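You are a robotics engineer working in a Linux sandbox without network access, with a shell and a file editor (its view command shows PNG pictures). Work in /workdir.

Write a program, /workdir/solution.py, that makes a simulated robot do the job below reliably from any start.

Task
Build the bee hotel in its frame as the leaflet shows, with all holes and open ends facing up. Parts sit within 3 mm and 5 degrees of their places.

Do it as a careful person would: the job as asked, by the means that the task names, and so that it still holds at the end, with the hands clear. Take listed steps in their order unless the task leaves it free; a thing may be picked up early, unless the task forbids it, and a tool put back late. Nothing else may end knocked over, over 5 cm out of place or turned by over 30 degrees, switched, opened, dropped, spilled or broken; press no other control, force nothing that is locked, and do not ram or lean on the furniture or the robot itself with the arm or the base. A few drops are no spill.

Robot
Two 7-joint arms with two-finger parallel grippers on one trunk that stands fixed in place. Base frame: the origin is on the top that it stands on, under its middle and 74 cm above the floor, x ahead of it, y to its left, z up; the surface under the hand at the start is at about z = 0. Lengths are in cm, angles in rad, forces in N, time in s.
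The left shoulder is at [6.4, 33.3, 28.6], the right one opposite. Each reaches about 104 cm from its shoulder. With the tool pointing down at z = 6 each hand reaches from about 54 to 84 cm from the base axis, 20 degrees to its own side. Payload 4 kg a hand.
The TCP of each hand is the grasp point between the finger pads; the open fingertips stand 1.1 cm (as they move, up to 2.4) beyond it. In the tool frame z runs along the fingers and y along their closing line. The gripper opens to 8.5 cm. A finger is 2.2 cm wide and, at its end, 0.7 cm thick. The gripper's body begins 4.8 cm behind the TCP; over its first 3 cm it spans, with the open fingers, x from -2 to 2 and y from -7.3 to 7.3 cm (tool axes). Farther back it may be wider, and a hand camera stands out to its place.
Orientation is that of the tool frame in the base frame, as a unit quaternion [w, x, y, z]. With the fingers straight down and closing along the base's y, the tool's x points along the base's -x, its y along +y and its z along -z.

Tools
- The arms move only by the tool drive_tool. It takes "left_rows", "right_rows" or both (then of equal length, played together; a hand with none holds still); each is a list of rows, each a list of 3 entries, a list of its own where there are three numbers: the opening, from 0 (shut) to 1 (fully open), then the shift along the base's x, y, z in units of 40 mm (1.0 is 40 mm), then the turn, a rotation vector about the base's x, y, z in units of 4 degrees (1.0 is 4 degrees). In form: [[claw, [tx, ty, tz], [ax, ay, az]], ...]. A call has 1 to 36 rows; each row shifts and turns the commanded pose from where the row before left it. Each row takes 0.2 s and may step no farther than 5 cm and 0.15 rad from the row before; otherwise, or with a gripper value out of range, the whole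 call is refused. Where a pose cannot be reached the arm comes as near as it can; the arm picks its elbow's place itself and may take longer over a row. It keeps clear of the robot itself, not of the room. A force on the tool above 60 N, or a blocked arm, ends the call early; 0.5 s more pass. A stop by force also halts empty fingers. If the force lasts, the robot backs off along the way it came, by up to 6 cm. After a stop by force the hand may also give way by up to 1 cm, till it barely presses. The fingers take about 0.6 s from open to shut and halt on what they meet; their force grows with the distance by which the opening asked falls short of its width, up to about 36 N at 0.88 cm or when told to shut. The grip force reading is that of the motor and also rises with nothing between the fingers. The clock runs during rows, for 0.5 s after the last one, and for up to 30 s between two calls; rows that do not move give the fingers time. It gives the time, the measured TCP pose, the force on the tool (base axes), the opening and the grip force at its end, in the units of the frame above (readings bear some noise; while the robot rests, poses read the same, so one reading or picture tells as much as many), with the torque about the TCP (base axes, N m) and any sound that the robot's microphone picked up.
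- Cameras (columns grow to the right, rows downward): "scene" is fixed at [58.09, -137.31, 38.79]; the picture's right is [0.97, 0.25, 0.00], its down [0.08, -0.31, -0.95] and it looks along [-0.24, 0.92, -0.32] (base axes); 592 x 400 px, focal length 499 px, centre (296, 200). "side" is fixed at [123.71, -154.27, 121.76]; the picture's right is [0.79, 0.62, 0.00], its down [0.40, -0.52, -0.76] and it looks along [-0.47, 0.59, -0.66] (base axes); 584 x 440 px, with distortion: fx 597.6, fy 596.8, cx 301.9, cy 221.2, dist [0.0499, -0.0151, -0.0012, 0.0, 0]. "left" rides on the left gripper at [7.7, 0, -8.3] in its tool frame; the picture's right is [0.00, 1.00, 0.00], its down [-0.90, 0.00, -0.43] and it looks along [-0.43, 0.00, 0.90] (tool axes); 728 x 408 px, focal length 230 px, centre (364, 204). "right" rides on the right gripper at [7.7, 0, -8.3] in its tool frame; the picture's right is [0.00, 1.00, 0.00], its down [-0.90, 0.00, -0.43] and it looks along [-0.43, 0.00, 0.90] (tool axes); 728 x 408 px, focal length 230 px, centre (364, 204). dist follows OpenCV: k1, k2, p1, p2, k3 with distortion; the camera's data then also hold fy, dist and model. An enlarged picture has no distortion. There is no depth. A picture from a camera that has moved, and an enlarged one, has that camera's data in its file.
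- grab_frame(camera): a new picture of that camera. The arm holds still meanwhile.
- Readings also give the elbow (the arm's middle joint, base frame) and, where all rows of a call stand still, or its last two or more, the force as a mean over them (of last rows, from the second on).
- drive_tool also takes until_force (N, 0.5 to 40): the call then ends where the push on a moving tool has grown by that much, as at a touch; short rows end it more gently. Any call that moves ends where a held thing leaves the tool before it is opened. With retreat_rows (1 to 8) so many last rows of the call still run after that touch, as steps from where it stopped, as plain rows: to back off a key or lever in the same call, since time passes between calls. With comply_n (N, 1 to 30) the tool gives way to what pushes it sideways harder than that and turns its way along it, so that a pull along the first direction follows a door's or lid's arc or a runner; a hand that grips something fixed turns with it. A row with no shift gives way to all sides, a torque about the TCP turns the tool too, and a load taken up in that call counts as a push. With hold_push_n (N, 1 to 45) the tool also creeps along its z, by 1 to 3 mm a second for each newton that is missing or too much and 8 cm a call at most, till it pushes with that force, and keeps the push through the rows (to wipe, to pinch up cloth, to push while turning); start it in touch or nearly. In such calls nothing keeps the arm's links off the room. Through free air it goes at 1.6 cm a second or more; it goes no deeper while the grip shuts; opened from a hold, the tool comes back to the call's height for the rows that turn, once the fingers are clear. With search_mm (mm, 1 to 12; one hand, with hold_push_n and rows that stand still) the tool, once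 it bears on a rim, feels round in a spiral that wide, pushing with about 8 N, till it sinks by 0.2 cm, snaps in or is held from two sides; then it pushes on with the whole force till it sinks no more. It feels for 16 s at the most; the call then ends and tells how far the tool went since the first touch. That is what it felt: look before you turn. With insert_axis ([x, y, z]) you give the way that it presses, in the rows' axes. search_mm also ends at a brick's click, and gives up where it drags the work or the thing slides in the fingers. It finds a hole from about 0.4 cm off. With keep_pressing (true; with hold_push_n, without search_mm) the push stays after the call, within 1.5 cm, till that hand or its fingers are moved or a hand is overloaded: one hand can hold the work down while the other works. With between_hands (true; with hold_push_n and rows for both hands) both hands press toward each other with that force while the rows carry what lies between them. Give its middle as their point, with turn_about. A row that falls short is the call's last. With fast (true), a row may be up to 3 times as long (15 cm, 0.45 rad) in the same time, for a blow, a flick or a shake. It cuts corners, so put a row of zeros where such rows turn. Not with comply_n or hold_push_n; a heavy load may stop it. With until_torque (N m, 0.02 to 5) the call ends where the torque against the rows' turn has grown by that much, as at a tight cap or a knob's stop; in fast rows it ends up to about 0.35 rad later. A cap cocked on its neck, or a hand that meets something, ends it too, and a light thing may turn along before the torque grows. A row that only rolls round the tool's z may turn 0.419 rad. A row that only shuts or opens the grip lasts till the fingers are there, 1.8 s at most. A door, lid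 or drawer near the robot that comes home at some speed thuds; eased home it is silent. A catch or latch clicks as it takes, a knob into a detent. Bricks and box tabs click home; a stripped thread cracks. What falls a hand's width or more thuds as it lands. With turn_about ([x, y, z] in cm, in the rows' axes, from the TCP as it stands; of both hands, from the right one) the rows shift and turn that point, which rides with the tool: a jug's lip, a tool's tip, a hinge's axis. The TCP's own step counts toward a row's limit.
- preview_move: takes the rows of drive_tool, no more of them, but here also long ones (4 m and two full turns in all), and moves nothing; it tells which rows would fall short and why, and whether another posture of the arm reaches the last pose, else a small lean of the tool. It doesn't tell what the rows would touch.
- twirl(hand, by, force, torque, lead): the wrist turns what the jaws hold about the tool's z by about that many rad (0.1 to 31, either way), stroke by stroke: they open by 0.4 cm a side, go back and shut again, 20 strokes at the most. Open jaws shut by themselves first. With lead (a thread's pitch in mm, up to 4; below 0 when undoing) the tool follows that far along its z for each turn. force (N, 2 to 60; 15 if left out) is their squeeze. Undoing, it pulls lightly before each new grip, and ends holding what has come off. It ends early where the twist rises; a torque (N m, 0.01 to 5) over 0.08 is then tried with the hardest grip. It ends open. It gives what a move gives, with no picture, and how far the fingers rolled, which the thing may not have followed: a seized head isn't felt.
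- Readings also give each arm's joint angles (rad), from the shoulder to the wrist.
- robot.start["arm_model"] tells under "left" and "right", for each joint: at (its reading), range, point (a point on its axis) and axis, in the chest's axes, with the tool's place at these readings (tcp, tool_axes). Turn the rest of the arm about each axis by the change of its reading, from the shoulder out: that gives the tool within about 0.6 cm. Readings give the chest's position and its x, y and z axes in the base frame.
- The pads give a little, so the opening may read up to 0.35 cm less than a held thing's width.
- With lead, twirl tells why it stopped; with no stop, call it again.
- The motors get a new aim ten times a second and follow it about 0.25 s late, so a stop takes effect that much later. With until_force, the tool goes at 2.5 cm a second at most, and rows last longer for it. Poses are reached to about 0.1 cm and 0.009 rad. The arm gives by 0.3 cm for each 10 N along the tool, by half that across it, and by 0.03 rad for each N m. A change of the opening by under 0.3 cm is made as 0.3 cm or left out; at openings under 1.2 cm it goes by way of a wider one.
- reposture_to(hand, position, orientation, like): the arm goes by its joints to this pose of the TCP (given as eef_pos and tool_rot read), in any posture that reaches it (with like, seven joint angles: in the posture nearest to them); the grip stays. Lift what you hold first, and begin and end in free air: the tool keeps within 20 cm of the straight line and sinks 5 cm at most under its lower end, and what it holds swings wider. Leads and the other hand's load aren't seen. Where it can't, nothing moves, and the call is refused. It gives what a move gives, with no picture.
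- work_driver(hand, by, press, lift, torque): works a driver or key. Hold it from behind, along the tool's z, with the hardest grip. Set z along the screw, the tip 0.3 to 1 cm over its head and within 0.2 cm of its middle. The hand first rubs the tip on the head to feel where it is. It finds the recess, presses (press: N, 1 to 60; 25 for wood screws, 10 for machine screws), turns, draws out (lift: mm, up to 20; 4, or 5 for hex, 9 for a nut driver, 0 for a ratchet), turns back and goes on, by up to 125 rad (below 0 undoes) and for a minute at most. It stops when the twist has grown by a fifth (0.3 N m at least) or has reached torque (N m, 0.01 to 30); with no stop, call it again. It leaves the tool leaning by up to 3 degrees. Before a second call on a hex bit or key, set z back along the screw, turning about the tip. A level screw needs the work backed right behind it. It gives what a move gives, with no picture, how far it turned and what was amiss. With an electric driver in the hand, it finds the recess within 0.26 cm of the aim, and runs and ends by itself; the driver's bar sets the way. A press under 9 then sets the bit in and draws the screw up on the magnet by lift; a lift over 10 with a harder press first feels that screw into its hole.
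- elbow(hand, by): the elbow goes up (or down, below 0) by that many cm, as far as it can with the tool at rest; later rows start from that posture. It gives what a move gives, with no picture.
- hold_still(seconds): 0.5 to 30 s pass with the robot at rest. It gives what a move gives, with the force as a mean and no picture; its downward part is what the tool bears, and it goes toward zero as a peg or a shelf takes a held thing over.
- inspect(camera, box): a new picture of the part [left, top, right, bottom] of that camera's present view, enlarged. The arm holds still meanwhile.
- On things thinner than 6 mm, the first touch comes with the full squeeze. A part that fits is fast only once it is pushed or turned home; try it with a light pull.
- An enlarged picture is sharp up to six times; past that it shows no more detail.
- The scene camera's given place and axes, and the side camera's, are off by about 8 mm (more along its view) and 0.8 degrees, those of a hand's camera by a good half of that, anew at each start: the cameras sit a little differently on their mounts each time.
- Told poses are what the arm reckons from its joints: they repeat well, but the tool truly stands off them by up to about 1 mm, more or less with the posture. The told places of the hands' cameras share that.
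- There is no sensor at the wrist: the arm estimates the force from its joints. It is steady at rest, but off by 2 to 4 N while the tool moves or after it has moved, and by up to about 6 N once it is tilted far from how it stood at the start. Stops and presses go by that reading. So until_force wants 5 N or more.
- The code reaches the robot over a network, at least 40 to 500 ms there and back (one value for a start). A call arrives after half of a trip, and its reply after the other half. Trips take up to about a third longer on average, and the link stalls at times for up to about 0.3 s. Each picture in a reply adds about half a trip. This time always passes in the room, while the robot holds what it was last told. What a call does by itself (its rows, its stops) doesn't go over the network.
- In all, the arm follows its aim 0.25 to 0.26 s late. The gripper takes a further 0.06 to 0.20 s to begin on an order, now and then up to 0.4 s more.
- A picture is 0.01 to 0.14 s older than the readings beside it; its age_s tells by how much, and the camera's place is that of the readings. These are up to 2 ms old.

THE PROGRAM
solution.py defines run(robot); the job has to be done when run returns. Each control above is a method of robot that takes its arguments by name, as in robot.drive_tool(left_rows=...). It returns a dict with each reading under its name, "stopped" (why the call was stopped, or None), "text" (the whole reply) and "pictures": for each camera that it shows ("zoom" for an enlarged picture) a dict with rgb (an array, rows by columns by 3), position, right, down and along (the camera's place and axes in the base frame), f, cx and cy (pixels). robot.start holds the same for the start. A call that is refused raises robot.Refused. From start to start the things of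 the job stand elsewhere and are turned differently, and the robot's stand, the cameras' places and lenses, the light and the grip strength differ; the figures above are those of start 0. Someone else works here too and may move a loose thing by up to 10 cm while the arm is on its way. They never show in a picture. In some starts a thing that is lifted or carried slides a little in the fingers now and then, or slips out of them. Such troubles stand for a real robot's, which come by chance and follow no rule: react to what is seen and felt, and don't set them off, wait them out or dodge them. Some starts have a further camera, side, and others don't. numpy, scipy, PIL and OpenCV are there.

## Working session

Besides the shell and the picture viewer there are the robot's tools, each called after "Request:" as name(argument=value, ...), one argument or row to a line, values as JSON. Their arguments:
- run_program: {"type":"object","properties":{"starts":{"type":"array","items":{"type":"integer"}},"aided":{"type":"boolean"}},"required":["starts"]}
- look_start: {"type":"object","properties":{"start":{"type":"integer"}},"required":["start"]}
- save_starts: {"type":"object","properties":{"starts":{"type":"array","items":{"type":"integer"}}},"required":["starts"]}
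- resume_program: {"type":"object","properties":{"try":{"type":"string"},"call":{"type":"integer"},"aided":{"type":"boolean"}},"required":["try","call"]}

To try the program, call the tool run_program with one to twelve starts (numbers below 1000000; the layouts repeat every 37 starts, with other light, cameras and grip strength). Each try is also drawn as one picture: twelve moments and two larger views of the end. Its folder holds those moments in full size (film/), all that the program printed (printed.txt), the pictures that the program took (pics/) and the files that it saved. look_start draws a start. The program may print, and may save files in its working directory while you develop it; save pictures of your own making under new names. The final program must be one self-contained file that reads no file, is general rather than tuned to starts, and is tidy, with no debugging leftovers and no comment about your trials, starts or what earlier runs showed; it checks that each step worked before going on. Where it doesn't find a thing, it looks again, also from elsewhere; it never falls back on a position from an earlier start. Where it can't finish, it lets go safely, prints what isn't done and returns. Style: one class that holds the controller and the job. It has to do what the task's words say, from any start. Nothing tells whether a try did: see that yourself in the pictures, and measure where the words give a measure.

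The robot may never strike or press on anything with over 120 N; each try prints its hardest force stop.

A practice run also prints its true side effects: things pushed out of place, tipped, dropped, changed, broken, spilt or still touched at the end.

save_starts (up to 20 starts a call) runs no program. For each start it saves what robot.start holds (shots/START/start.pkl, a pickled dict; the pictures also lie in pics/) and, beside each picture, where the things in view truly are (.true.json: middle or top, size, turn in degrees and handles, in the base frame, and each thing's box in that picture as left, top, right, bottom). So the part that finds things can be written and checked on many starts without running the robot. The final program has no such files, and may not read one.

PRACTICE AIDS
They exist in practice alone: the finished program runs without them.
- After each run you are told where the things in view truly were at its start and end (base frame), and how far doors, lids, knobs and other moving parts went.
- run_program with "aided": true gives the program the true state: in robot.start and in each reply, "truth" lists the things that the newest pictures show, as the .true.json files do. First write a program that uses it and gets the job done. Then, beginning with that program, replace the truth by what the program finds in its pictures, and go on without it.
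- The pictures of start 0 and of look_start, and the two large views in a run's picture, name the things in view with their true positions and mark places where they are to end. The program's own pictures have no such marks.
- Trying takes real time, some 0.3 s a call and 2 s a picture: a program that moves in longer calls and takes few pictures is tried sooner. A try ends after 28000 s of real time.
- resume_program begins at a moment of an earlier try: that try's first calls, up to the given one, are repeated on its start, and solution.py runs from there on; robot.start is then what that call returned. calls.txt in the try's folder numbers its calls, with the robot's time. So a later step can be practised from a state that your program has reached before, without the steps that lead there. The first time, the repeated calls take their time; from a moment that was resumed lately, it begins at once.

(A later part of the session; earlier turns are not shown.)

```bash
cd /workdir; ls; ls dev; wc -l dev/src/*.py src/*.py 2>/dev/null; cat dev/build.sh
```

```text
dev
pics
runs
shots
solution.py
src
start0
ba.py
base.py
build.sh
cal0.npy
cal0b.npy
cal0c.npy
ff2.py
ff3.py
fitframe.py
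fpad.py
fparts.py
fparts2.py
frame.json
frame2.json
geo.py
lg.py
m1.png
m2.png
mont.py
o1.txt
o2.txt
off.py
pv.py
rep.py
sol_014.py
src_014
src_016
sv.py
t1.png
t1.py
t10.py
t11.py
t12.py
t13.py
t14.py
t15.py
t16.py
t2.png
t2.py
t3.png
t3.py
t4.py
t5.py
t6.py
t7.py
t8.py
t9.py
tr.py
truth.py
  158 src/a_geometry.py
  248 src/b_models.py
  279 src/c_vision.py
  242 src/d_carry.py
  785 src/e_robot.py
   34 src/z_dev.py
 1746 total
cd /workdir; cat src/[a-z]_*.py > solution.py
```

```bash
cd /workdir; cat src/a_geometry.py src/b_models.py
```

```text
"""Builds the bee hotel in its frame with the right arm and its hand camera.

Lengths are in cm, angles in degrees, and poses are 4 x 4 matrices in the base frame.
Every thing is known by an edge model that is fitted to the hand camera's pictures.
"""
from contextlib import suppress
from itertools import islice, product
from types import SimpleNamespace

import cv2
import numpy as np
from scipy.sparse import coo_matrix
from scipy.sparse.csgraph import dijkstra
from scipy.spatial.transform import Rotation

UP = np.array([0.0, 0.0, 1.0])


# ---------------------------------------------------------------- poses

def unit(vectors):
    return vectors / np.maximum(np.linalg.norm(vectors, axis=-1, keepdims=True), 1e-9)


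def dot(a, b):
    return np.sum(a * b, axis=-1)


def pose(shift=(0, 0, 0), turn=(0, 0, 0)):
    """Pose from a shift and a rotation vector."""
    matrix = np.eye(4)
    matrix[:3, :3] = Rotation.from_rotvec(np.radians(turn)).as_matrix()
    matrix[:3, 3] = shift
    return matrix


def level(x=0.0, y=0.0, z=0.0, yaw=0.0):
    return pose((x, y, z), (0, 0, yaw))


def inverse(matrix):
    return np.linalg.inv(matrix)


def apply(matrix, points):
    return np.asarray(points, float) @ matrix[:3, :3].T + matrix[:3, 3]


def difference(start, end):
    """Shift and rotation vector, in base axes, that lead from one pose to another."""
    turn = Rotation.from_matrix(end[:3, :3] @ start[:3, :3].T).as_rotvec()
    return end[:3, 3] - start[:3, 3], np.degrees(turn)


def nudged(matrix, shift=(0, 0, 0), turn=(0, 0, 0)):
    """The pose shifted, and turned about its own origin, in base axes."""
    result = pose(turn=turn) @ matrix
    result[:3, 3] = matrix[:3, 3] + shift
    return result


def heading(vector):
    return np.degrees(np.arctan2(vector[1], vector[0]))


def direction(angle):
    return np.array([np.cos(np.radians(angle)), np.sin(np.radians(angle)), 0.0])


def tilt(matrix):
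    return np.degrees(np.arccos(np.clip(matrix[2, 2], -1, 1)))


# ---------------------------------------------------------------- edge models
# An edge sample is a row of 13 numbers: point, tangent, the normals of the two faces
# that meet there, and the radius by which the edge is rounded about that point.
# A solid is a convex body given by its corners and its faces' planes.

def rectangle(x0, x1, y0, y1):
    return [(x0, y0), (x1, y0), (x1, y1), (x0, y1)]


def solid(outline, bottom, top):
    """Upright prism on a convex outline."""
    outline = np.array(outline, float)
    sides = np.roll(outline, -1, axis=0) - outline
    if np.sum(outline[:, 0] * sides[:, 1] - outline[:, 1] * sides[:, 0]) < 0:
        return solid(outline[::-1], bottom, top)
    walls = unit(np.c_[sides[:, 1], -sides[:, 0], np.zeros(len(sides))])
    corners = np.vstack([np.c_[outline, np.full(len(outline), z)] for z in (bottom, top)])
    return SimpleNamespace(corners=corners, normals=np.vstack([walls, UP, -UP]),
                           offsets=np.r_[dot(walls[:, :2], outline), top, -bottom])


def disc(radius, bottom, top):
    return solid([radius * direction(a)[:2] for a in range(0, 360, 30)], bottom, top)


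def straight_edge(start, end, first, second, rounding=0.0):
    length = np.linalg.norm(end - start)
    margin = min(0.25, 0.3 * length) / length
    steps = np.linspace(margin, 1 - margin, max(4 if length > 0.7 else 2, int(length / 0.35)))
    points = start + steps[:, None] * (end - start) - rounding * (first + second)
    rest = np.r_[unit(np.cross(first, second)), first, second, rounding]
    return np.c_[points, np.tile(rest, (len(points), 1))]


def solid_edges(body, rounding=0.0, foot=True):
    count = len(body.corners) // 2
    low, high, walls = body.corners[:count], body.corners[count:], body.normals[:count]
    edges = []
    for i in range(count):
        edges.append(straight_edge(high[i - 1], high[i], walls[i - 1], UP, rounding))
        edges.append(straight_edge(low[i], high[i], walls[i - 1], walls[i], rounding))
        if foot:
            edges.append(straight_edge(low[i - 1], low[i], walls[i - 1], -UP, rounding))
    return np.vstack(edges)


def rim(x, y, z, radius, hole=False, face=UP):
    """Circular edge of a level face."""
    angles = np.linspace(0, 360, max(10, int(radius * 18)), endpoint=False)
    outward = np.array([direction(a) for a in angles])
    walls = -outward if hole else outward
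    return np.c_[(x, y, z) + radius * outward, np.cross(walls, face), walls,
                 np.tile(np.r_[face, 0.0], (len(angles), 1))]


def flanks(radius, height):
    """The two outlines of an upright cylinder: edges without faces, rounded about its axis."""
    return np.array([[0, 0, z, 0, 0, sign, 0, 0, 0, 0, 0, 0, radius]
                     for z in np.arange(0.3, height - 0.2, 0.35) for sign in (1, -1)], float)


def inside(solids, points):
    return np.any([np.all(points @ s.normals.T < s.offsets, axis=1) for s in solids], axis=0)


def outer_edges(solids, **options):
    """Edges of joined solids, without those along which two of them meet."""
    edges = np.vstack([solid_edges(s, **options) for s in solids])
    first, second = edges[:, 6:9], edges[:, 9:12]
    corner = edges[:, :3] + edges[:, 12:] * (first + second)
    across = 0.04 * (first - second)
    return edges[~(inside(solids, corner + across) | inside(solids, corner - across))]


def hidden(solids, points, eye):
    """Which points the solids hide from the eye."""
    result = np.zeros(len(points), bool)
    for body in solids:
        room = body.offsets - 0.05 - points @ body.normals.T
        rate = (eye - points) @ body.normals.T
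        steps = room / np.where(rate == 0, 1e-12, rate)
        enter = np.where(rate < 0, steps, 0).max(axis=1)
        leave = np.where(rate >= 0, steps, 1).min(axis=1)
        result |= enter < leave
    return result


# ---------------------------------------------------------------- the kit
# A part's origin is the middle of its foot; z is up and the fingers close along y.
# The frame's origin is under the middle of its bottom wall's outer face; x points away
# from the gable.

FLOOR, WALL_TOP, LEDGE_TOP, RAIL_TOP, RING_TOP = 1.21, 7.2, 5.54, 4.16, 2.77
PLATE_X, RING_X, APEX_X, ROOF_PITCH = -11.037, -19.168, -26.065, 35.0
PLATE_THICKNESS, CANE_HEIGHT = 1.0, 8.92
IN_RACK = {"seat": 0.6, "holder": 2.6}
THICK_HOLES = [(-1.856, -2.81), (1.856, 2.81), (-1.856, 6.323), (1.856, -6.323)]
THIN_HOLES = [(x, -y) for x, y in THICK_HOLES]


def roof_axes(side):
    """Axes at the gable's tip with x along one roof; y points inward for side -1."""
    return level(APEX_X, yaw=side * (90 - ROOF_PITCH))


def frame_shape():
    solids = [solid(rectangle(-0.88, 0, -9.624, 9.624), 0, WALL_TOP),
              solid(rectangle(-1.184, -0.88, -2.485, 2.485), FLOOR, WALL_TOP),
              solid([(-26.059, 0), (-24.732, 1.9), (-23.331, 0.954), (-23.331, -0.954),
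                     (-24.732, -1.9)], FLOOR, 10.01)]
    for side in (-1, 1):
        walls = [(-16.856, -0.88, 8.89, 9.624, 0, WALL_TOP),
                 (-6.163, -0.88, 8.437, 8.89, FLOOR, WALL_TOP),
                 (-14.803, -7.275, 8.437, 8.89, FLOOR, WALL_TOP),
                 (-16.856, -15.906, 8.437, 8.89, FLOOR, WALL_TOP),
                 (-1.184, -0.88, 3.401, 8.437, FLOOR, WALL_TOP),
                 (-14.338, -7.725, 7.945, 8.437, FLOOR, LEDGE_TOP)]
        solids += [solid(rectangle(x0, x1, side * y0, side * y1), z0, z1)
                   for x0, x1, y0, y1, z0, z1 in walls]
        rails = [(2.434, 15.003, 0, 0.591, 0), (15.003, 15.54, 0, 1.693, 0),
                 (6.723, 11.221, 1.702, 2.293, FLOOR)]
        for u0, u1, v0, v1, bottom in rails:
            outline = np.c_[rectangle(u0, u1, -side * v0, -side * v1), np.zeros(4)]
            solids.append(solid(apply(roof_axes(side), outline)[:, :2], bottom, RAIL_TOP))
    edges = np.vstack([outer_edges(solids, foot=False), rim(RING_X, 0, RING_TOP, 3.139),
                       rim(RING_X, 0, RING_TOP, 2.773, hole=True)])
    skin = [(x, y, WALL_TOP) for x in range(-16, 0) for y in (-9.25, 9.25)]
    return SimpleNamespace(name="frame", solids=solids, edges=edges, skin=skin, symmetry=360)


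def part_shape(name, solids, edges, length, width, height, **traits):
    """Of the traits, tint is the colour, depth how far down the fingers grip, symmetry the least turn
    that leaves the part as it was, seat the height at which it stands ready, holder the height of the
    rack or stand round it, and slack its play along x and y in its place."""
    low, high = solids[0].corners.min(axis=0), solids[0].corners.max(axis=0)
    core = product(*(np.linspace(a + 0.6, b - 0.6, 1 + int((b - a) / 1.6)) if b - a > 2.5 else [(a + b) / 2]
                     for a, b in zip(low, high)))
    skin = [(x * length, 0, z * height) for x in (-0.3, -0.1, 0.1, 0.3) for z in (0.45, 0.6, 0.75)]
    traits = {"skin": skin, "top": height, "depth": 3.0, "symmetry": 180, "seat": 0.0, "holder": 0.0,
              "slack": (0.1, 0.1), "grip_step": 180, **traits}
    return SimpleNamespace(name=name, solids=solids, edges=np.vstack(edges), core=np.array(list(core)),
                           middle=UP * traits["top"] / 2, length=length, width=width, height=height, **traits)


def box_part(name, length, width, height, marks=(), **traits):
    body = solid(rectangle(-length / 2, length / 2, -width / 2, width / 2), 0, height)
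    return part_shape(name, [body], [solid_edges(body, 0.1), *marks], length, width, height, **traits)


def round_part(name, radius, height, marks, **traits):
    edges = [flanks(radius, height), rim(0, 0, 0, radius, face=-UP), *marks]
    return part_shape(name, [disc(radius, 0, height)], edges, 2 * radius, 2 * radius, height,
                      symmetry=0, grip_step=15, **traits)


def slot(x0, x1, y0, y1, z):
    """Rim of a rectangular opening in a top face."""
    corners = np.c_[rectangle(x0, x1, y0, y1), np.full(4, z)]
    return np.vstack([straight_edge(a, b, unit(np.cross(UP, b - a)), UP)
                      for a, b in zip(corners, np.roll(corners, -1, axis=0))])


def grooved_shelf(**traits):
    """Its grooves lie on its -y side."""
    solids = [solid(rectangle(x0, x1, y0, y1), 0, 6.0) for x0, x1, y0, y1 in (
        (-8.7, 8.7, -0.15, 0.5), (-8.7, -3.387, -0.5, -0.15), (-2.475, 2.475, -0.5, -0.15), (3.387, 8.7, -0.5, -0.15))]
    return part_shape("grooved shelf", solids, [outer_edges(solids, rounding=0.05)], 17.4, 1.0, 6.0,
                      symmetry=360, **traits)


def cane_plate(**traits):
    """Its length and width are those of its handle."""
    holes = [rim(x, y, PLATE_THICKNESS, radius, hole=True)
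             for places, radius in ((THICK_HOLES, 1.262), (THIN_HOLES, 0.911)) for x, y in places]
    solids = [solid(rectangle(-3.695, 3.695, -8.32, 8.32), 0, PLATE_THICKNESS),
              solid(rectangle(-2.945, 2.945, -0.57, 0.57), PLATE_THICKNESS, 3.37)]
    edges = [solid_edges(solids[0]), solid_edges(solids[1], 0.1, foot=False), *holes]
    skin = [(x, y, PLATE_THICKNESS) for x in (-3.4, 0, 3.4) for y in range(-7, 8, 2)]
    return part_shape("cane plate", solids, edges, 5.89, 1.14, 3.37, skin=skin, top=PLATE_THICKNESS, **traits)


def cane(name, radius, **traits):
    marks = [rim(0, 0, CANE_HEIGHT, radius - 0.09), rim(0, 0, CANE_HEIGHT, radius - 0.32, hole=True)]
    return round_part(name, radius, CANE_HEIGHT, marks, depth=2.6, **traits)


FRAME = frame_shape()
CLEATS = [solid(rectangle(*box), 0, 1.2) for box in (
    (0, 1.7, -5.6, 5.6), (-27.8, -26, -3, 3), (-14, -3, -11.4, -9.6), (-14, -3, 9.6, 11.4))]
GROOVED_SHELF = grooved_shelf(slack=(0.12, 0.06), tint=(-0.34, 0.1), **IN_RACK)
PLAIN_SHELF = box_part("plain shelf", 17.4, 1.0, 6.0, tint=(0.18, -0.37), depth=1.8, slack=(0.16, 0.06), **IN_RACK)
DIVIDER = box_part("divider", 5.4, 0.8, 6.0, tint=(0.26, -1.08), slack=(0.12, 0.06), **IN_RACK)
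DRILLED_BLOCK = box_part("drilled block", 4.81, 4.86, 7.4, tint=(0.28, -0.47), depth=1.3, grip_step=90, marks=[
    rim(1.404 * i, 1.404 * j, 7.4, 0.38, hole=True) for i in (-1, 0, 1) for j in (-1, 0, 1)])
LACEWING_BLOCK = box_part("lacewing block", 4.85, 4.8, 7.4, tint=(0.88, -0.22), depth=1.3, grip_step=90, marks=[
    slot(x - 0.343, x + 0.343, -1.7, 1.7, 7.4) for x in (-1.005, 1.005)])
CANE_PLATE = cane_plate(tint=(0.22, -0.17), depth=2.0)
THICK_CANE = cane("thick cane", 1.19, tint=(0.25, -0.8), slack=(0.06, 0.06))
THIN_CANE = cane("thin cane", 0.84, tint=(-0.04, -0.78), slack=(0.06, 0.06), holder=2.55)
LOG = round_part("log", 2.687, 7.855, tint=(0.13, -0.28), depth=1.8, marks=[
    rim(0, 0, 7.855, 2.6), rim(0, 0, 7.855, 0.332, hole=True)])
ROOF = box_part("roof board", 12.5, 1.0, 8.8, tint=(-0.29, -0.25), slack=(0.1, 0.06), **IN_RACK)
KIT = (GROOVED_SHELF, PLAIN_SHELF, DIVIDER, DRILLED_BLOCK, LACEWING_BLOCK, CANE_PLATE, THICK_CANE, THIN_CANE, LOG, ROOF)


def leaflet():
    """The steps in order: part, place in the frame, height at which it enters, and offset from which it comes in."""
    steps = [(GROOVED_SHELF, level(-6.719, 0, FLOOR, 90), WALL_TOP),
             (PLAIN_SHELF, level(-15.355, 0, FLOOR, 90), WALL_TOP)]
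    steps += [(DIVIDER, level(-3.70, y, FLOOR), WALL_TOP) for y in (-2.943, 2.943)]
    steps += [(DRILLED_BLOCK, level(-3.70, y, FLOOR), WALL_TOP) for y in (-5.89, 5.89)]
    steps += [(LACEWING_BLOCK, level(-3.70, 0, FLOOR, 90), WALL_TOP),
              (CANE_PLATE, level(PLATE_X, 0, LEDGE_TOP), WALL_TOP)]
    steps += [(shape, level(PLATE_X + x, y, FLOOR, 90), LEDGE_TOP + PLATE_THICKNESS)
              for shape, holes in ((THICK_CANE, THICK_HOLES), (THIN_CANE, THIN_HOLES)) for x, y in holes]
    steps += [(LOG, level(RING_X, 0, FLOOR), RING_TOP)]
    steps = [(*step, np.eye(4)) for step in steps]
    steps += [(ROOF, roof_axes(side) @ level(8.662, -side * 1.147, FLOOR), RAIL_TOP, level(1.8, side * 1.6))
              for side in (-1, 1)]
    return [SimpleNamespace(shape=shape, place=place, entry=entry, approach=approach)
            for shape, place, entry, approach in steps]


# ---------------------------------------------------------------- the robot

SHOULDER = np.array([6.0, -33.0, 28.57])
WRIST_BEHIND_TCP = 30.95
WRIST_REACH = (25.5, 71.8)
FULL_GAP = 8.5
TOOL_DOWN = pose(turn=(0, 180, 0))


def fingertip(gap):
    """How far the fingertips stand beyond the TCP."""
    return np.sqrt(5.715 ** 2 - (3.68 - (FULL_GAP - gap) / 2) ** 2) - 3.272


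def gripper_solids(gap):
    """The fingers, their links and the palm, in tool axes."""
    tip, pad = fingertip(gap), gap / 2
    solids = [solid(rectangle(-2.0, 2.0, -7.3, 7.3), -12, -4.8)]
    for side in (-1, 1):
        solids.append(solid(rectangle(-1.25, 1.25, side * (pad - 0.08), side * (pad + 1.4)), tip - 4, tip + 0.1))
        solids.append(solid(rectangle(-2.2, 2.2, side * (pad - 0.08), side * (pad + 4.5)), tip - 6.5, tip - 3.0))
    return solids


def gripper_points(gap):
    """Points on the outside of the gripper and its camera, in tool axes."""
    tip, pad = fingertip(gap), gap / 2
    rings = [(1.1, pad, tip), (1.1, pad + 0.65, tip), (1.1, pad + 1.3, tip - 0.5), (1.1, pad + 1.3, tip - 2.0),
             (2.0, pad + 1.3, tip - 3.8), (2.0, pad + 3.2, tip - 4.4), (2.0, max(6.2, pad + 3.1), tip - 7.0),
             (3.8, 3.8, -8.0), (4.5, 4.5, -14.0), (4.5, 4.5, -20.0)]
    points = [(i * x, j * y, z) for x, y, z in rings for i in (-1, -0.5, 0, 0.5, 1) for j in (-1, 1)]
    return np.array(points + [(x, y, z) for x in (6.2, 7.8, 9.5) for y in (-1.3, 0, 1.3) for z in (-7.3, -11.0)])


def clearance(tool, gap, things):
    """Least distance of the gripper from the bench and the things."""
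    points = apply(tool, gripper_points(gap))
    least = points[:, 2].min()
    for other in things:
        if np.linalg.norm(other.pose[:2, 3] - tool[:2, 3]) < 32:
            local = apply(inverse(other.pose), points)
            least = min(least, *((local @ s.normals.T - s.offsets).max(axis=1).min() for s in other.shape.solids))
    return least


def grip_pose(shape, lean):
    """Tool pose in a part's axes; the tool leans about the closing line, toward its camera's side if above 0."""
    corner = 1.1 * abs(np.sin(np.radians(lean)))
    tips = pose((0, 0, shape.height - shape.depth + corner), (0, -lean, 0)) @ TOOL_DOWN
    return pose((0.5 * shape.depth * np.tan(np.radians(lean)), 0, 0)) @ tips @ pose((0, 0, -fingertip(shape.width)))


def gap_for(shape, grip):
    """A part's size along the closing line of a tool pose given in its axes."""
    return np.linalg.norm(unit(grip[:2, 1]) * (shape.length, shape.width))


def way_out(tool, height):
    """The steepest shift that keeps between the fingers whatever is there, and rises by that height."""
    steepest = UP - tool[2, 1] * tool[:3, 1]
    return steepest * height / steepest[2]


def downward(x, y, z, yaw):
    """Tool pose with the fingers straight down and the camera looking along the yaw."""
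    return level(x, y, z, yaw) @ TOOL_DOWN


def to_polar(tool):
    """Tool pose as radius, bearing and height about the arm's column, own yaw and lean."""
    offset = tool[:3, 3] - SHOULDER
    bearing = heading(offset)
    turned = level(yaw=-bearing) @ tool @ TOOL_DOWN
    lean = unit(np.cross(UP, turned[:3, 2])) * tilt(turned)
    yaw = heading((pose(turn=-lean) @ turned)[:3, 0]) % 360
    return np.array([np.hypot(*offset[:2]), bearing, tool[2, 3], yaw, *lean[:2]])


def from_polar(polar):
    radius, bearing, height, yaw, *lean = polar
    return level(*SHOULDER[:2], 0, bearing) @ pose((radius, 0, height), (*lean, 0)) @ downward(0, 0, 0, yaw)


def strain(tool, shifts=0.0):
    """By how much the shifted tool pose is beyond the arm's ease: in reach, in roll, in a backward
    lean, and with a low wrist out at the side, where things beside the work area may stand."""
    tcp = tool[:3, 3] - SHOULDER + shifts
    wrist = tcp - WRIST_BEHIND_TCP * tool[:3, 2]
    bearing, wrist_bearing = (np.degrees(np.arctan2(point[..., 1], point[..., 0])) for point in (tcp, wrist))
    own_yaw = (to_polar(tool)[[1, 3]].sum() - bearing) % 360
    reach, backward = np.linalg.norm(wrist, axis=-1), -dot(unit(wrist * (1, 1, 0)), tool[:3, 2])
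    excesses = [WRIST_REACH[0] - reach, reach - WRIST_REACH[1], np.abs(own_yaw - 180) - 155, 50 * (backward - 0.74),
                np.minimum(np.abs(wrist_bearing) - 60, 5 - wrist[..., 2])]
    return np.maximum(excesses, 0).sum(axis=0)


def wrist_in_reach(tool):
    wrist = tool[:3, 3] - WRIST_BEHIND_TCP * tool[:3, 2]
    return WRIST_REACH[0] <= np.linalg.norm(wrist - SHOULDER) <= WRIST_REACH[1]


def leaned_into_reach(tool):
    """The pose, leaning inward or outward just enough for the arm to reach it."""
    bearing, far = heading(tool[:3, 3] - SHOULDER), to_polar(tool)[0] > 45
    axis = direction(bearing + (-90 if far else 90))
    for angle in np.arange(0, 45, 0.5):
        leaned = nudged(tool, turn=angle * axis)
        if wrist_in_reach(leaned):
            return leaned
    return tool
```

```bash
cd /workdir; cat src/c_vision.py
```

```text
# ---------------------------------------------------------------- vision
# A view is a picture with its camera's pose; a thing is a shape with its pose.

def thing(shape, where, cover=-1.0, pivot=np.eye(4)):
    """cover is the height up to which a rack or stand may hide it; a fit moves it in its pivot's axes."""
    return SimpleNamespace(shape=shape, pose=where, cover=cover, pivot=pivot)


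def obstacle(solids, where):
    return thing(SimpleNamespace(solids=solids), where)


COLUMN = obstacle([disc(5.0, 0, 35), disc(7.5, 11, 35)], level(*SHOULDER[:2]))


def without(things, item):
    return [other for other in things if other is not item]


def corners_of(item):
    return apply(item.pose, np.vstack([body.corners for body in item.shape.solids]))


def middle_of(part):
    return apply(part.pose, part.shape.middle)


def project(view, points):
    """Pixel indices and depths of points."""
    local = (points - view.pose[:3, 3]) @ view.pose[:3, :3]
    depth = np.maximum(local[..., 2], 1e-3)
    return view.focal * local[..., :2] / depth[..., None] + view.centre, depth


def sample(image, pixels):
    pixels = pixels.astype(np.float32)
    return cv2.remap(image, pixels[..., 0], pixels[..., 1], cv2.INTER_LINEAR, borderMode=cv2.BORDER_REPLICATE)


def in_sight(view, points, things):
    """Which points lie in the picture and are hidden neither by the things nor by the robot."""
    pixels, depth = project(view, points)
    size = np.array(view.image.shape[1::-1])
    seen = (depth > 3) & np.all((pixels > 4) & (pixels < size - 5), axis=1)
    eye = view.pose[:3, 3]
    for other in [view.gripper, COLUMN, *things]:
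        if not seen.any():
            break
        outline = project(view, corners_of(other))[0]
        near = seen & np.all((pixels > outline.min(axis=0)) & (pixels < outline.max(axis=0)), axis=1)
        if near.any():
            back = inverse(other.pose)
            seen[near] = ~hidden(other.shape.solids, apply(back, points[near]), apply(back, eye))
    return seen


def usable_part(view):
    """For each pixel, how well it serves to look down on things: steeply, and past the gripper."""
    rows, columns = np.indices(view.image.shape[:2])[:, 2::4, 2::4]
    rays = unit(np.dstack([columns - view.centre[0], rows - view.centre[1], np.full(rows.shape, view.focal)]))
    points = apply(view.pose, 25 * rays.reshape(-1, 3))
    free = cv2.erode(in_sight(view, points, []).reshape(rows.shape).astype(np.float32), np.ones((5, 5)))
    steepness = np.clip((-rays @ view.pose[2, :3] - 0.5) / 0.35, 0, 1).astype(np.float32)
    return cv2.resize(free * steepness, view.image.shape[1::-1])


def visible_edges(view, item, things):
    """Points and tangents of the item's edges that the view should show."""
    edges, turn = item.shape.edges, item.pose[:3, :3].T
    points = apply(item.pose, edges[:, :3])
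    tangent, first, second = edges[:, 3:6] @ turn, edges[:, 6:9] @ turn, edges[:, 9:12] @ turn
    rounding = edges[:, 12:]
    to_eye = view.pose[:3, 3] - points
    to_eye -= dot(to_eye, tangent)[:, None] * tangent
    sees_first, sees_second = dot(to_eye, first) > 0, dot(to_eye, second) > 0
    faceless = ~edges[:, 6:9].any(axis=1)
    sine = np.minimum(rounding / np.linalg.norm(to_eye, axis=1, keepdims=True), 1)
    aside = np.cross(tangent, unit(to_eye)) * np.where(sees_second & ~sees_first, -1, 1)[:, None]
    outline = sine * unit(to_eye) + np.sqrt(1 - sine ** 2) * aside
    points = points + rounding * np.where((sees_first & sees_second)[:, None], unit(first + second), outline)
    keep = (sees_first | sees_second | faceless) & (points[:, 2] > item.cover)
    keep[keep] = in_sight(view, points[keep], [item, *without(things, item)])
    return points[keep], tangent[keep]


def match_edges(view, points, tangents, reach):
    """Looks across each edge, as far as the reach, for a step in colour.

    Gives for each point the plane through the eye in which the step lies, the point's
    distance from that plane, and the step's strength (zero where there is none).
    """
    pixels, depth = project(view, points)
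    along = unit(project(view, points + 0.01 * tangents)[0] - pixels)
    across = along[:, ::-1] * (1, -1)
    span = np.maximum(reach * view.focal / depth, 1.5)[:, None]
    limit = np.ceil(min(span.max(), 25)) + 1
    steps = np.arange(-limit, limit + 0.1, 0.5)
    line = pixels[:, None] + steps[None, :, None] * across[:, None]
    profile = sum(sample(view.image, line + k * along[:, None]) for k in (-1.2, 0, 1.2)) / 3
    slope = np.linalg.norm(profile[:, 2:] - profile[:, :-2], axis=2)
    left, middle, right, steps = slope[:, :-2], slope[:, 1:-1], slope[:, 2:], steps[2:-2]
    peaks = (middle >= left) & (middle > right) & (np.abs(steps) <= span)
    merit = np.sqrt(middle) * peaks * np.exp(-(steps / span) ** 2)
    best = np.arange(len(points)), merit.argmax(axis=1)
    curve = np.minimum(left[best] - 2 * middle[best] + right[best], -1e-6)
    offset = steps[best[1]] + np.clip(0.25 * (left[best] - right[best]) / curve, -0.25, 0.25)
    ray = np.c_[(pixels + offset[:, None] * across - view.centre) / view.focal, np.ones(len(points))]
    planes = unit(np.cross(ray, np.c_[along, np.zeros(len(points))])) @ view.pose[:3, :3].T
    return planes, dot(planes, points - view.pose[:3, 3]), middle[best] * (merit[best] > 0)


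def motion_rows(planes, points, about):
    """Change of the points' distances from the planes per shift and turn in a pose's own axes."""
    axes = about[:3, :3]
    return np.c_[planes @ axes, np.radians(np.cross(points - about[:3, 3], planes)) @ axes]


def fit(views, loose, things, reaches, mount_spread=None):
    """Moves things till their edges lie on those in the views.

    loose lists (thing, spread): the spread is the uncertainty of its present pose, three
    shifts and three turns in its pivot's axes. With mount_spread the cameras' poses are fitted
    too, by a part that all of them share and a small one of each view's own; the shared part
    is returned.
    """
    spreads = [spread for _, spread in loose]
    if mount_spread is not None:
        spreads += [mount_spread] + [[0.03] * 3 + [0.04] * 3] * len(views)
    prior = 1 / np.maximum(np.concatenate(spreads), 1e-5) ** 2
    total, shared = np.zeros(len(prior)), 6 * len(loose)
    for reach in reaches:
        rows, misses, trust = [], [], []
        for v, view in enumerate(views):
            for i, (item, _) in enumerate(loose):
                points, tangents = visible_edges(view, item, things)
                if len(points) < 3:
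                    continue
                planes, miss, strength = match_edges(view, points, tangents, reach)
                row = np.zeros((len(points), len(prior)))
                row[:, 6 * i:6 * i + 6] = motion_rows(planes, points, item.pose @ item.pivot)
                if mount_spread is not None:
                    own = shared + 6 * (v + 1)
                    row[:, shared:shared + 6] = row[:, own:own + 6] = -motion_rows(planes, points, view.pose)
                noise = np.hypot(0.06, 0.8 * project(view, points)[1] / view.focal)
                rows.append(row)
                misses.append(miss)
                trust.append(np.clip((strength - 4) / 16, 0, 1) / noise ** 2)
        if not rows:
            break
        rows, misses, trust = np.vstack(rows), np.concatenate(misses), np.concatenate(trust)
        step = np.zeros(len(prior))
        for _ in range(6):
            weighted = rows.T * (trust / (1 + ((misses + rows @ step) / (0.35 * reach)) ** 2))
            step = -np.linalg.solve(weighted @ rows + np.diag(prior), weighted @ misses + prior * total)
        total += step
        steps = step.reshape(-1, 6)
        for (item, _), move in zip(loose, steps):
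            item.pose = item.pose @ item.pivot @ pose(move[:3], move[3:]) @ inverse(item.pivot)
        for view, move in zip(views, steps[len(loose) + 1:]):
            move = move + steps[len(loose)]
            view.pose = view.pose @ pose(move[:3], move[3:])
    return None if mount_spread is None else pose(total[shared:shared + 3], total[shared + 3:shared + 6])


def support(views, item, things):
    """Share of the item's visible edges that the views confirm, and how many are visible."""
    hits = [np.zeros(0)]
    for view in views:
        points, tangents = visible_edges(view, item, things)
        if len(points):
            _, miss, strength = match_edges(view, points, tangents, 0.15)
            allowed = 0.04 + 0.6 * project(view, points)[1] / view.focal
            hits.append(np.clip((strength - 3) / 6, 0, 1) * (np.abs(miss) < allowed))
    hits = np.concatenate(hits)
    return hits.sum() / max(len(hits), 1), len(hits)


def edge_field(image):
    """Each pixel's edge direction as a doubled-angle vector whose length saturates with contrast."""
    dx, dy = (cv2.Sobel(image, cv2.CV_32F, *order, scale=0.125) for order in ((1, 0), (0, 1)))
    xx, yy, xy = (cv2.transform(a * b, np.ones((1, 3))) for a, b in ((dx, dx), (dy, dy), (dx, dy)))
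    return np.dstack([xx - yy, 2 * xy]) / (xx + yy + 50.0)[..., None]


def doubled(along):
    """What the edge field holds on an edge that runs in that direction."""
    x, y = along[..., 0], along[..., 1]
    return np.stack([y * y - x * x, -2 * x * y], axis=-1)


def scan(views, item, things, about, ranges):
    """Moves the item to the best of a grid of poses; ranges are shifts and turns in the axes of about."""
    moves = np.stack(np.meshgrid(*ranges), axis=-1).reshape(-1, 6)
    turns = Rotation.from_rotvec(np.radians(moves[:, 3:])).as_matrix()
    scores = -1e-6 * np.linalg.norm(moves, axis=1)
    for view in views:
        points, tangents = visible_edges(view, item, things)
        if len(points) < 10:
            continue
        sparse = slice(None, None, len(points) // 300 + 1)
        points, tangents = points[sparse], tangents[sparse]
        along = unit(project(view, points + 0.01 * tangents)[0] - project(view, points)[0])
        moved = apply(about, apply(inverse(about), points) @ turns.transpose(0, 2, 1) + moves[:, None, :3])
        field = cv2.GaussianBlur(edge_field(view.image), (0, 0), 1.2)
        scores += dot(sample(field, project(view, moved)[0]), doubled(along)).mean(axis=1)
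    best = moves[scores.argmax()]
    item.pose = about @ pose(best[:3], best[3:]) @ inverse(about) @ item.pose


def span(limit, step):
    count = round(limit / step)
    return np.arange(-count, count + 1) * step


def tint(views, item, things):
    """The item's colour as the logarithms of red and of blue over green."""
    points = apply(item.pose, item.shape.skin)
    others = without(things, item)
    colours = [sample(view.image, project(view, points)[0][None])[0][in_sight(view, points, others)] for view in views]
    if not sum(map(len, colours)):
        return np.full(2, 9.0)
    red, green, blue = np.median(np.vstack(colours), axis=0) + 1
    return np.log([red / green, blue / green])


def best_views(views, point, count):
    """The views that show a point nearest and most steeply."""
    merits = [sample(view.usable, project(view, point)[0][None, None])[0, 0] * in_sight(view, point[None], [])[0]
              / np.linalg.norm(view.pose[:3, 3] - point) for view in views]
    return [views[i] for i in np.argsort(merits)[::-1][:count] if merits[i] > 0.002]


def plan_of_edges(views, height, corner, size, cell):
    """Mean edge field of the views, laid on the level plane at that height."""
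    total, weights = np.zeros((size[1], size[0], 2), np.float32), np.full(size[::-1], 0.3, np.float32)
    grid = np.array([[cell, 0, corner[0]], [0, cell, corner[1]], [0, 0, height], [0, 0, 1]])
    for view in views:
        lens = np.array([[view.focal, 0, view.centre[0]], [0, view.focal, view.centre[1]], [0, 0, 1]])
        warp = lens @ inverse(view.pose)[:3] @ grid
        flags = cv2.INTER_LINEAR | cv2.WARP_INVERSE_MAP
        weight = cv2.warpPerspective(view.usable, warp, size, flags=flags)
        if weight.any():
            flat = cv2.warpPerspective(view.image, warp, size, flags=flags, borderMode=cv2.BORDER_REPLICATE)
            total += edge_field(flat) * weight[..., None]
            weights += weight
    return total / weights[..., None]


def best_matches(plan, corner, cell, points, tangents, yaws):
    """Yields the places (x, y, yaw) at which level edges fit a plan of edges, best first."""
    half = int(np.linalg.norm(points[:, :2], axis=1).max() / cell) + 2
    size = [cv2.getOptimalDFTSize(n + half) for n in plan.shape[:2]]
    padded = np.zeros((*size, 2), np.float32)
    padded[:plan.shape[0], :plan.shape[1]] = plan
    spectrum = cv2.dft(padded)
    best, best_yaw = np.zeros(size, np.float32), np.zeros(size, np.float32)
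    for yaw in yaws:
        cells = np.round(apply(level(yaw=yaw), points)[:, :2] / cell).astype(int)
        template = np.zeros_like(padded)
        np.add.at(template, (cells[:, 1], cells[:, 0]), doubled(apply(level(yaw=yaw), tangents)) / len(points))
        score = cv2.idft(cv2.mulSpectrums(spectrum, cv2.dft(template), 0, conjB=True), flags=cv2.DFT_SCALE)[..., 0]
        best_yaw[score > best] = yaw
        best = np.maximum(best, score)
    while True:
        _, score, _, (column, row) = cv2.minMaxLoc(best)
        if score < 0.2:
            return
        yield corner[0] + column * cell, corner[1] + row * cell, float(best_yaw[row, column])
        cv2.circle(best, (column, row), int(0.7 / cell), 0, -1)


def level_edges(shape, height):
    """Points and tangents of the shape's level edges at that height."""
    edges = shape.edges
    corners = edges[:, :3] + edges[:, 12:] * unit(edges[:, 6:9] + edges[:, 9:12])
    keep = (np.abs(corners[:, 2] - height) < 0.1) & (np.abs(edges[:, 5]) < 0.1)
    return corners[keep], edges[keep, 3:6]
```

```bash
cd /workdir; cat src/d_carry.py
```

```text
# ---------------------------------------------------------------- maps of the bench
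# Maps cover the work area: heights in cells of half a cm, all others in cells of one cm.

WORK_AREA = np.array([(-4.0, -96.0), (70.0, 14.0)])
MAP_X, MAP_Y = np.meshgrid(*(np.arange(low, high) for low, high in WORK_AREA.T))


def around(spot, reach):
    return spot[:2] - reach, spot[:2] + reach


def holder_of(parts):
    """A box round parts that stands for the rack or stand that holds them."""
    points = np.vstack([corners_of(part)[:, :2] for part in parts]).astype(np.float32)
    middle, size, yaw = cv2.minAreaRect(points)
    outline = cv2.boxPoints((middle, (size[0] + 4.4, size[1] + 4.4), yaw))
    return obstacle([solid(outline, 0, parts[0].shape.holder)], np.eye(4))


def height_map(things, margin):
    """The height of the things, each widened by the margin."""
    heights = np.zeros(2 * np.array(MAP_X.shape), np.float32)
    bodies = [apply(other.pose, body.corners) for other in things for body in other.shape.solids]
    for corners in sorted(bodies, key=lambda c: c[:, 2].max()):
        cells = np.round(2 * (corners[:, :2] - WORK_AREA[0])).astype(np.int32)
        cv2.fillConvexPoly(heights, cv2.convexHull(cells), corners[:, 2].max())
    return cv2.dilate(heights, cv2.getStructuringElement(cv2.MORPH_ELLIPSE, (1 + 2 * round(2 * margin),) * 2))


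def height_at(heights, points):
    return sample(heights, 2 * (points[..., :2] - WORK_AREA[0]))


def off_bench_map(things):
    """How far each cell lies outside the area that the things span, which is surely on the bench."""
    points = np.vstack([corners_of(item)[:, :2] for item in things]) - WORK_AREA[0]
    outside = cv2.fillConvexPoly(np.ones(MAP_X.shape, np.uint8), cv2.convexHull(np.round(points).astype(np.int32)), 0)
    return cv2.distanceTransform(outside, cv2.DIST_L2, 3)


def lift_map(heights, load):
    """How far a load of points must be lifted, when shifted to each cell, to clear the heights."""
    load = load[np.argsort(load[:, 2])]
    cells, lowest = np.unique(np.round(2 * load[:, :2]).astype(int), axis=0, return_index=True)
    border, (rows, columns) = np.abs(cells).max(), heights.shape
    padded, lift = np.pad(heights, border), np.full(MAP_X.shape, -np.inf)
    for (x, y), z in zip(cells + border, load[lowest, 2]):
        np.maximum(lift, padded[y:y + rows:2, x:x + columns:2] - z, out=lift)
    return lift


def strain_map(tool, lift):
    """The arm's strain when the tool is shifted to each cell and lifted; the column's near side counts too."""
    shifts = np.dstack([MAP_X, MAP_Y, lift])
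    radius = np.linalg.norm((shifts + tool[:3, 3] - SHOULDER)[..., :2], axis=2)
    return strain(tool, shifts) + 0.3 * np.maximum(22 - radius, 0)


def load_points(shape, grip):
    """Points on a held part and on the gripper, in the part's axes."""
    body = [shape.edges[:, :3] * (scale, scale, 1) for scale in (0.4, 0.7, 1.0)]
    return np.vstack([*body, apply(grip, gripper_points(gap_for(shape, grip)))])


def cheapest_cells(lifts, tolls, start, end):
    """The cells (layer, row, column) of the cheapest way through a stack of maps; climbing costs too."""
    numbers = np.arange(lifts.size).reshape(lifts.shape)
    strides, lifts, tolls = np.array(numbers.strides) // numbers.itemsize, lifts.ravel(), tolls.ravel()
    links = []
    for step in ((1, 0, 0), (0, 1, 0), (0, 0, 1), (0, 1, 1), (0, 1, -1)):
        here = numbers[:len(numbers) - step[0], 1:-1, 1:-1].ravel()
        there = here + strides @ step
        links.append((np.linalg.norm(step) * (tolls[here] + tolls[there]) / 2
                      + 1.5 * np.abs(lifts[here] - lifts[there]), here, there))
    costs, here, there = np.hstack(links)
    graph = coo_matrix((costs, (here.astype(int), there.astype(int))), shape=(lifts.size,) * 2)
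    onward = dijkstra(graph, directed=False, indices=numbers[end], return_predecessors=True)[1]
    way = [numbers[start]]
    while onward[way[-1]] >= 0:
        way.append(onward[way[-1]])
    return np.unravel_index(way, numbers.shape)


def low_way(shape, grip, start, goal, heights, off_bench):
    """Upright poses of a held part, resting on the heights, that lead from above the start to above the goal.

    The way keeps low, over the bench and within the arm's reach.
    """
    load, yaw = load_points(shape, grip), heading(start[:, 0])
    turn = (to_polar(goal @ grip) - to_polar(start @ grip))[[1, 3]].sum()
    turn += (heading(goal[:, 0]) - yaw - turn + 180) % 360 - 180
    yaws = np.linspace(yaw, yaw + turn, int(abs(turn) / 7) + 2)
    lifts = np.array([lift_map(heights, apply(level(yaw=angle), load)) for angle in yaws])
    strains = np.array([strain_map(level(yaw=angle) @ grip, lift) for angle, lift in zip(yaws, lifts)])
    cells = [np.round(where[:2, 3] - WORK_AREA[0]).astype(int)[::-1] for where in (start, goal)]
    cells = np.clip(cells, 1, np.array(MAP_X.shape) - 2)
    way = cheapest_cells(lifts, 1 + 0.5 * lifts + 0.4 * off_bench + 8 * strains, (0, *cells[0]), (-1, *cells[1]))
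    way = [level(MAP_X[r, c], MAP_Y[r, c], lifts[n, r, c], yaws[n]) for n, r, c in zip(*way)]
    way[0][:2, 3], way[-1][:2, 3] = start[:2, 3], goal[:2, 3]
    return way


# ---------------------------------------------------------------- fallen parts

def likeness(view, shape, known):
    """How near each pixel's colour is to the shape's; zero on the known parts of that shape."""
    red, green, blue = np.log(view.image + 1).transpose(2, 0, 1)
    near = np.exp(-((red - green - shape.tint[0]) ** 2 + (blue - green - shape.tint[1]) ** 2) / 0.25 ** 2)
    for part in known:
        pixels, depth = project(view, corners_of(part))
        if part.shape is shape and depth.min() > 3:
            cv2.fillConvexPoly(near, cv2.convexHull(np.round(pixels).astype(np.int32)), 0.0)
    return near


def agreement(shape, turns, middles, view, colours, field):
    """For many poses of a shape about its middle, how well a view's colours and edge field agree with it."""
    def pixels_of(points):
        return project(view, (points - shape.middle) @ turns.transpose(0, 2, 1) + middles[:, None])[0]

    colour = sample(colours, pixels_of(shape.core)).mean(axis=1)
    if field is None:
        return colour
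    edges = shape.edges[::len(shape.edges) // 140 * 2 + 1]
    tangents, first, second, rounding = edges[:, 3:6], edges[:, 6:9], edges[:, 9:12], edges[:, 12:]
    to_eye = (view.pose[:3, 3] - middles)[:, None] @ turns + shape.middle - edges[:, :3]
    faceless = ~first.any(axis=1)
    seen = faceless | (dot(to_eye, first) > 0) | (dot(to_eye, second) > 0)
    points = edges[:, :3] + rounding * unit(first + second + faceless[:, None] * np.cross(tangents, to_eye))
    pixels = pixels_of(points)
    along = unit(pixels_of(points + 0.01 * tangents) - pixels)
    return colour + np.sum(seen * dot(sample(field, pixels), doubled(along)), axis=1) / (seen.sum(axis=1) + 1)


def scattered(shape, area, heights, random, count=24000):
    """Turns and middles of parts strewn over the area, half of them askew, on the bench or on the heights."""
    quarters = Rotation.from_euler("xyz", 90 * random.integers(0, 4, (count, 3)), degrees=True)
    askew = Rotation.from_rotvec(random.normal(0, 0.5, (count, 3)) * random.integers(0, 2, (count, 1)))
    turns = Rotation.from_rotvec(UP * random.uniform(0, 2 * np.pi, (count, 1))) * askew * quarters
    places = random.uniform(*area, (count, 2))
    rests = height_at(heights, places[None])[0] * np.clip(random.uniform(-0.5, 1.5, count), 0, 1)
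    return turns, np.c_[places, rests + half_height(shape, turns.as_matrix())]


def half_height(shape, turns):
    """How far the turned shape reaches down from its middle."""
    return -(turns[..., 2, :] @ (shape.solids[0].corners - shape.middle).T).min(axis=-1)


def likely_poses(views, shape, area, heights, known, random):
    """Poses at which the views may show a part that lies in any way in the area; a swarm closes in on them."""
    images = [(likeness(view, shape, known), edge_field(view.image)) for view in views]

    def scores(turns, middles):
        matrices = turns.as_matrix()
        middles[:, 2] = np.maximum(middles[:, 2], half_height(shape, matrices))
        core = (shape.core - shape.middle) @ matrices.transpose(0, 2, 1) + middles[:, None]
        buried = np.mean(core[..., 2] < height_at(heights, core) - 0.3, axis=1)
        return np.mean([agreement(shape, matrices, middles, *layer) for layer in layers], axis=0) - 0.7 * buried

    turns, middles = scattered(shape, area, heights, random)
    for stride, blur, kept in ((1.5, 4, 600), (1.0, 2.8, 300), (0.7, 2.3, 120), (0.4, 1.7, 40), (0.2, 1.2, 12)):
        layers = [(view, cv2.GaussianBlur(colours, (0, 0), blur),
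                   cv2.GaussianBlur(field, (0, 0), blur) if blur < 3 else None)
                  for view, (colours, field) in zip(views, images)]
        best = np.argsort(-scores(turns, middles))[:kept]
        for _ in range(8):
            parents = np.tile(best, 1200 // kept)
            steps = random.normal(0, stride, (len(parents), 6)) * random.uniform(0, 1, (len(parents), 1))
            steps[:kept] = 0
            turns = Rotation.from_rotvec(0.25 * steps[:, 3:]) * turns[parents]
            middles = middles[parents] + steps[:, :3]
            best = scores(turns, middles).reshape(-1, kept).argmax(axis=0) * kept + np.arange(kept)
        turns, middles = turns[best], middles[best]
    return [pose(middle, np.degrees(turn)) @ pose(-shape.middle) for turn, middle in zip(turns.as_rotvec(), middles)]


def twins(shape, where):
    """The poses in which a part fills about the same room as at this one."""
    turns = [(0, 0, 0), (180, 0, 0), (0, 180, 0), (0, 0, 180)]
    turns += [(0, 90, 0), (0, -90, 0)] * (shape is DIVIDER) + [(0, 0, 90)] * (shape.grip_step == 90)
    return [where @ pose(shape.middle, turn) @ pose(-shape.middle) for turn in turns]


def openness(views, part, things):
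    """Near 1 where the views show a dark hole in the middle of a round part's top, near -1 where they show none."""
    top, votes = apply(part.pose, [UP * part.shape.top]), [0.0]
    for view in views:
        facing = dot(unit(view.pose[:3, 3] - top[0]), part.pose[:3, 2])
        if part.shape.symmetry == 0 and facing > 0.2 and in_sight(view, top, things)[0]:
            light = sample(view.image, project(view, np.vstack([top, apply(part.pose, part.shape.core)]))[0][None])[0]
            votes.append(facing * np.clip(3 - 6 * light[0].sum() / np.median(light[1:].sum(axis=1) + 1), -1, 1))
    return np.clip(3 * sum(votes), -1, 1)


def bite(shape, grip):
    """The area, in square cm, over which a pad bears on the part; on a round one, along a narrow band."""
    x, z = np.meshgrid(span(1.0, 0.1), fingertip(gap_for(shape, grip)) - np.arange(0.1, 3.0, 0.1))
    pad = apply(grip, np.c_[x.ravel(), np.zeros(x.size), z.ravel()])
    half = np.array([shape.length, shape.width]) / 2 if shape.symmetry else 0.15
    return 0.01 * np.sum(np.all(np.abs(pad[:, :2]) < half, axis=1) & (np.abs(2 * pad[:, 2] - shape.height) < shape.height))


def grips_from_all_sides(part):
    """Yields (cost, grip) for tool poses, in a part's axes, that come at it from above however it lies.

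    Those cost least in which the part can then be stood upright.
    """
    shape = part.shape
    for turn, lean in product(range(0, 360, min(shape.grip_step, 90)), range(-140, 141, 10)):
        axes = level(yaw=turn) @ pose(turn=(0, -lean, 0)) @ TOOL_DOWN
        slant, gap = tilt(part.pose @ axes @ TOOL_DOWN), gap_for(shape, axes)
        if slant > 52 or gap > 7.0:
            continue
        for share, depth in product((0.25, 0.5, 0.75), np.arange(-2.1, 1.6, 0.15)):
            grip = level(z=share * shape.height) @ axes @ level(z=depth - fingertip(gap))
            area, stands = bite(shape, grip), abs(lean) < 58 and apply(grip, gripper_points(gap))[:, 2].min() > 0.3
            if area > 0.2 and apply(inverse(grip), shape.solids[0].corners)[:, 2].min() > -4.3:
                askew = abs((part.pose @ axes)[2, 1])
                yield 1 / min(area, 1.5) + 0.03 * (slant + abs(lean)) + 5 * askew + 6 * (not stands), grip


def free_spot(shape, grip, heights, tolls):
    """The best pose in which to set a held part down on the bench: upright, or else lying handy for standing it up."""
    across = level(yaw=90 - heading(grip[:, 1]))
    best = (np.inf, None)
    for tip, yaw in product((0, 90, -90), range(0, 360, 15)):
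        rest = level(yaw=yaw) @ pose(turn=(0, tip, 0)) @ across @ pose(-shape.middle)
        rest = nudged(rest, UP * half_height(shape, rest[:3, :3]))
        tools = [rest @ grip]
        if tip:
            tools.append(level(z=3.0, yaw=heading(rest[:, 2])) @ pose(turn=(0, 45, 0)) @ TOOL_DOWN)
        slant = tilt(tools[0] @ TOOL_DOWN)
        if slant < 62:
            lift = lift_map(heights, np.vstack([apply(rest, load_points(shape, inverse(rest) @ t)) for t in tools]))
            costs = tolls + 15 * (lift + bool(tip)) + 8 * sum(strain_map(tool, lift) for tool in tools)
            cell = np.unravel_index(costs.argmin(), costs.shape)
            if costs[cell] < best[0]:
                best = costs[cell], nudged(rest, (MAP_X[cell], MAP_Y[cell], lift[cell]))
    return best[1]
```

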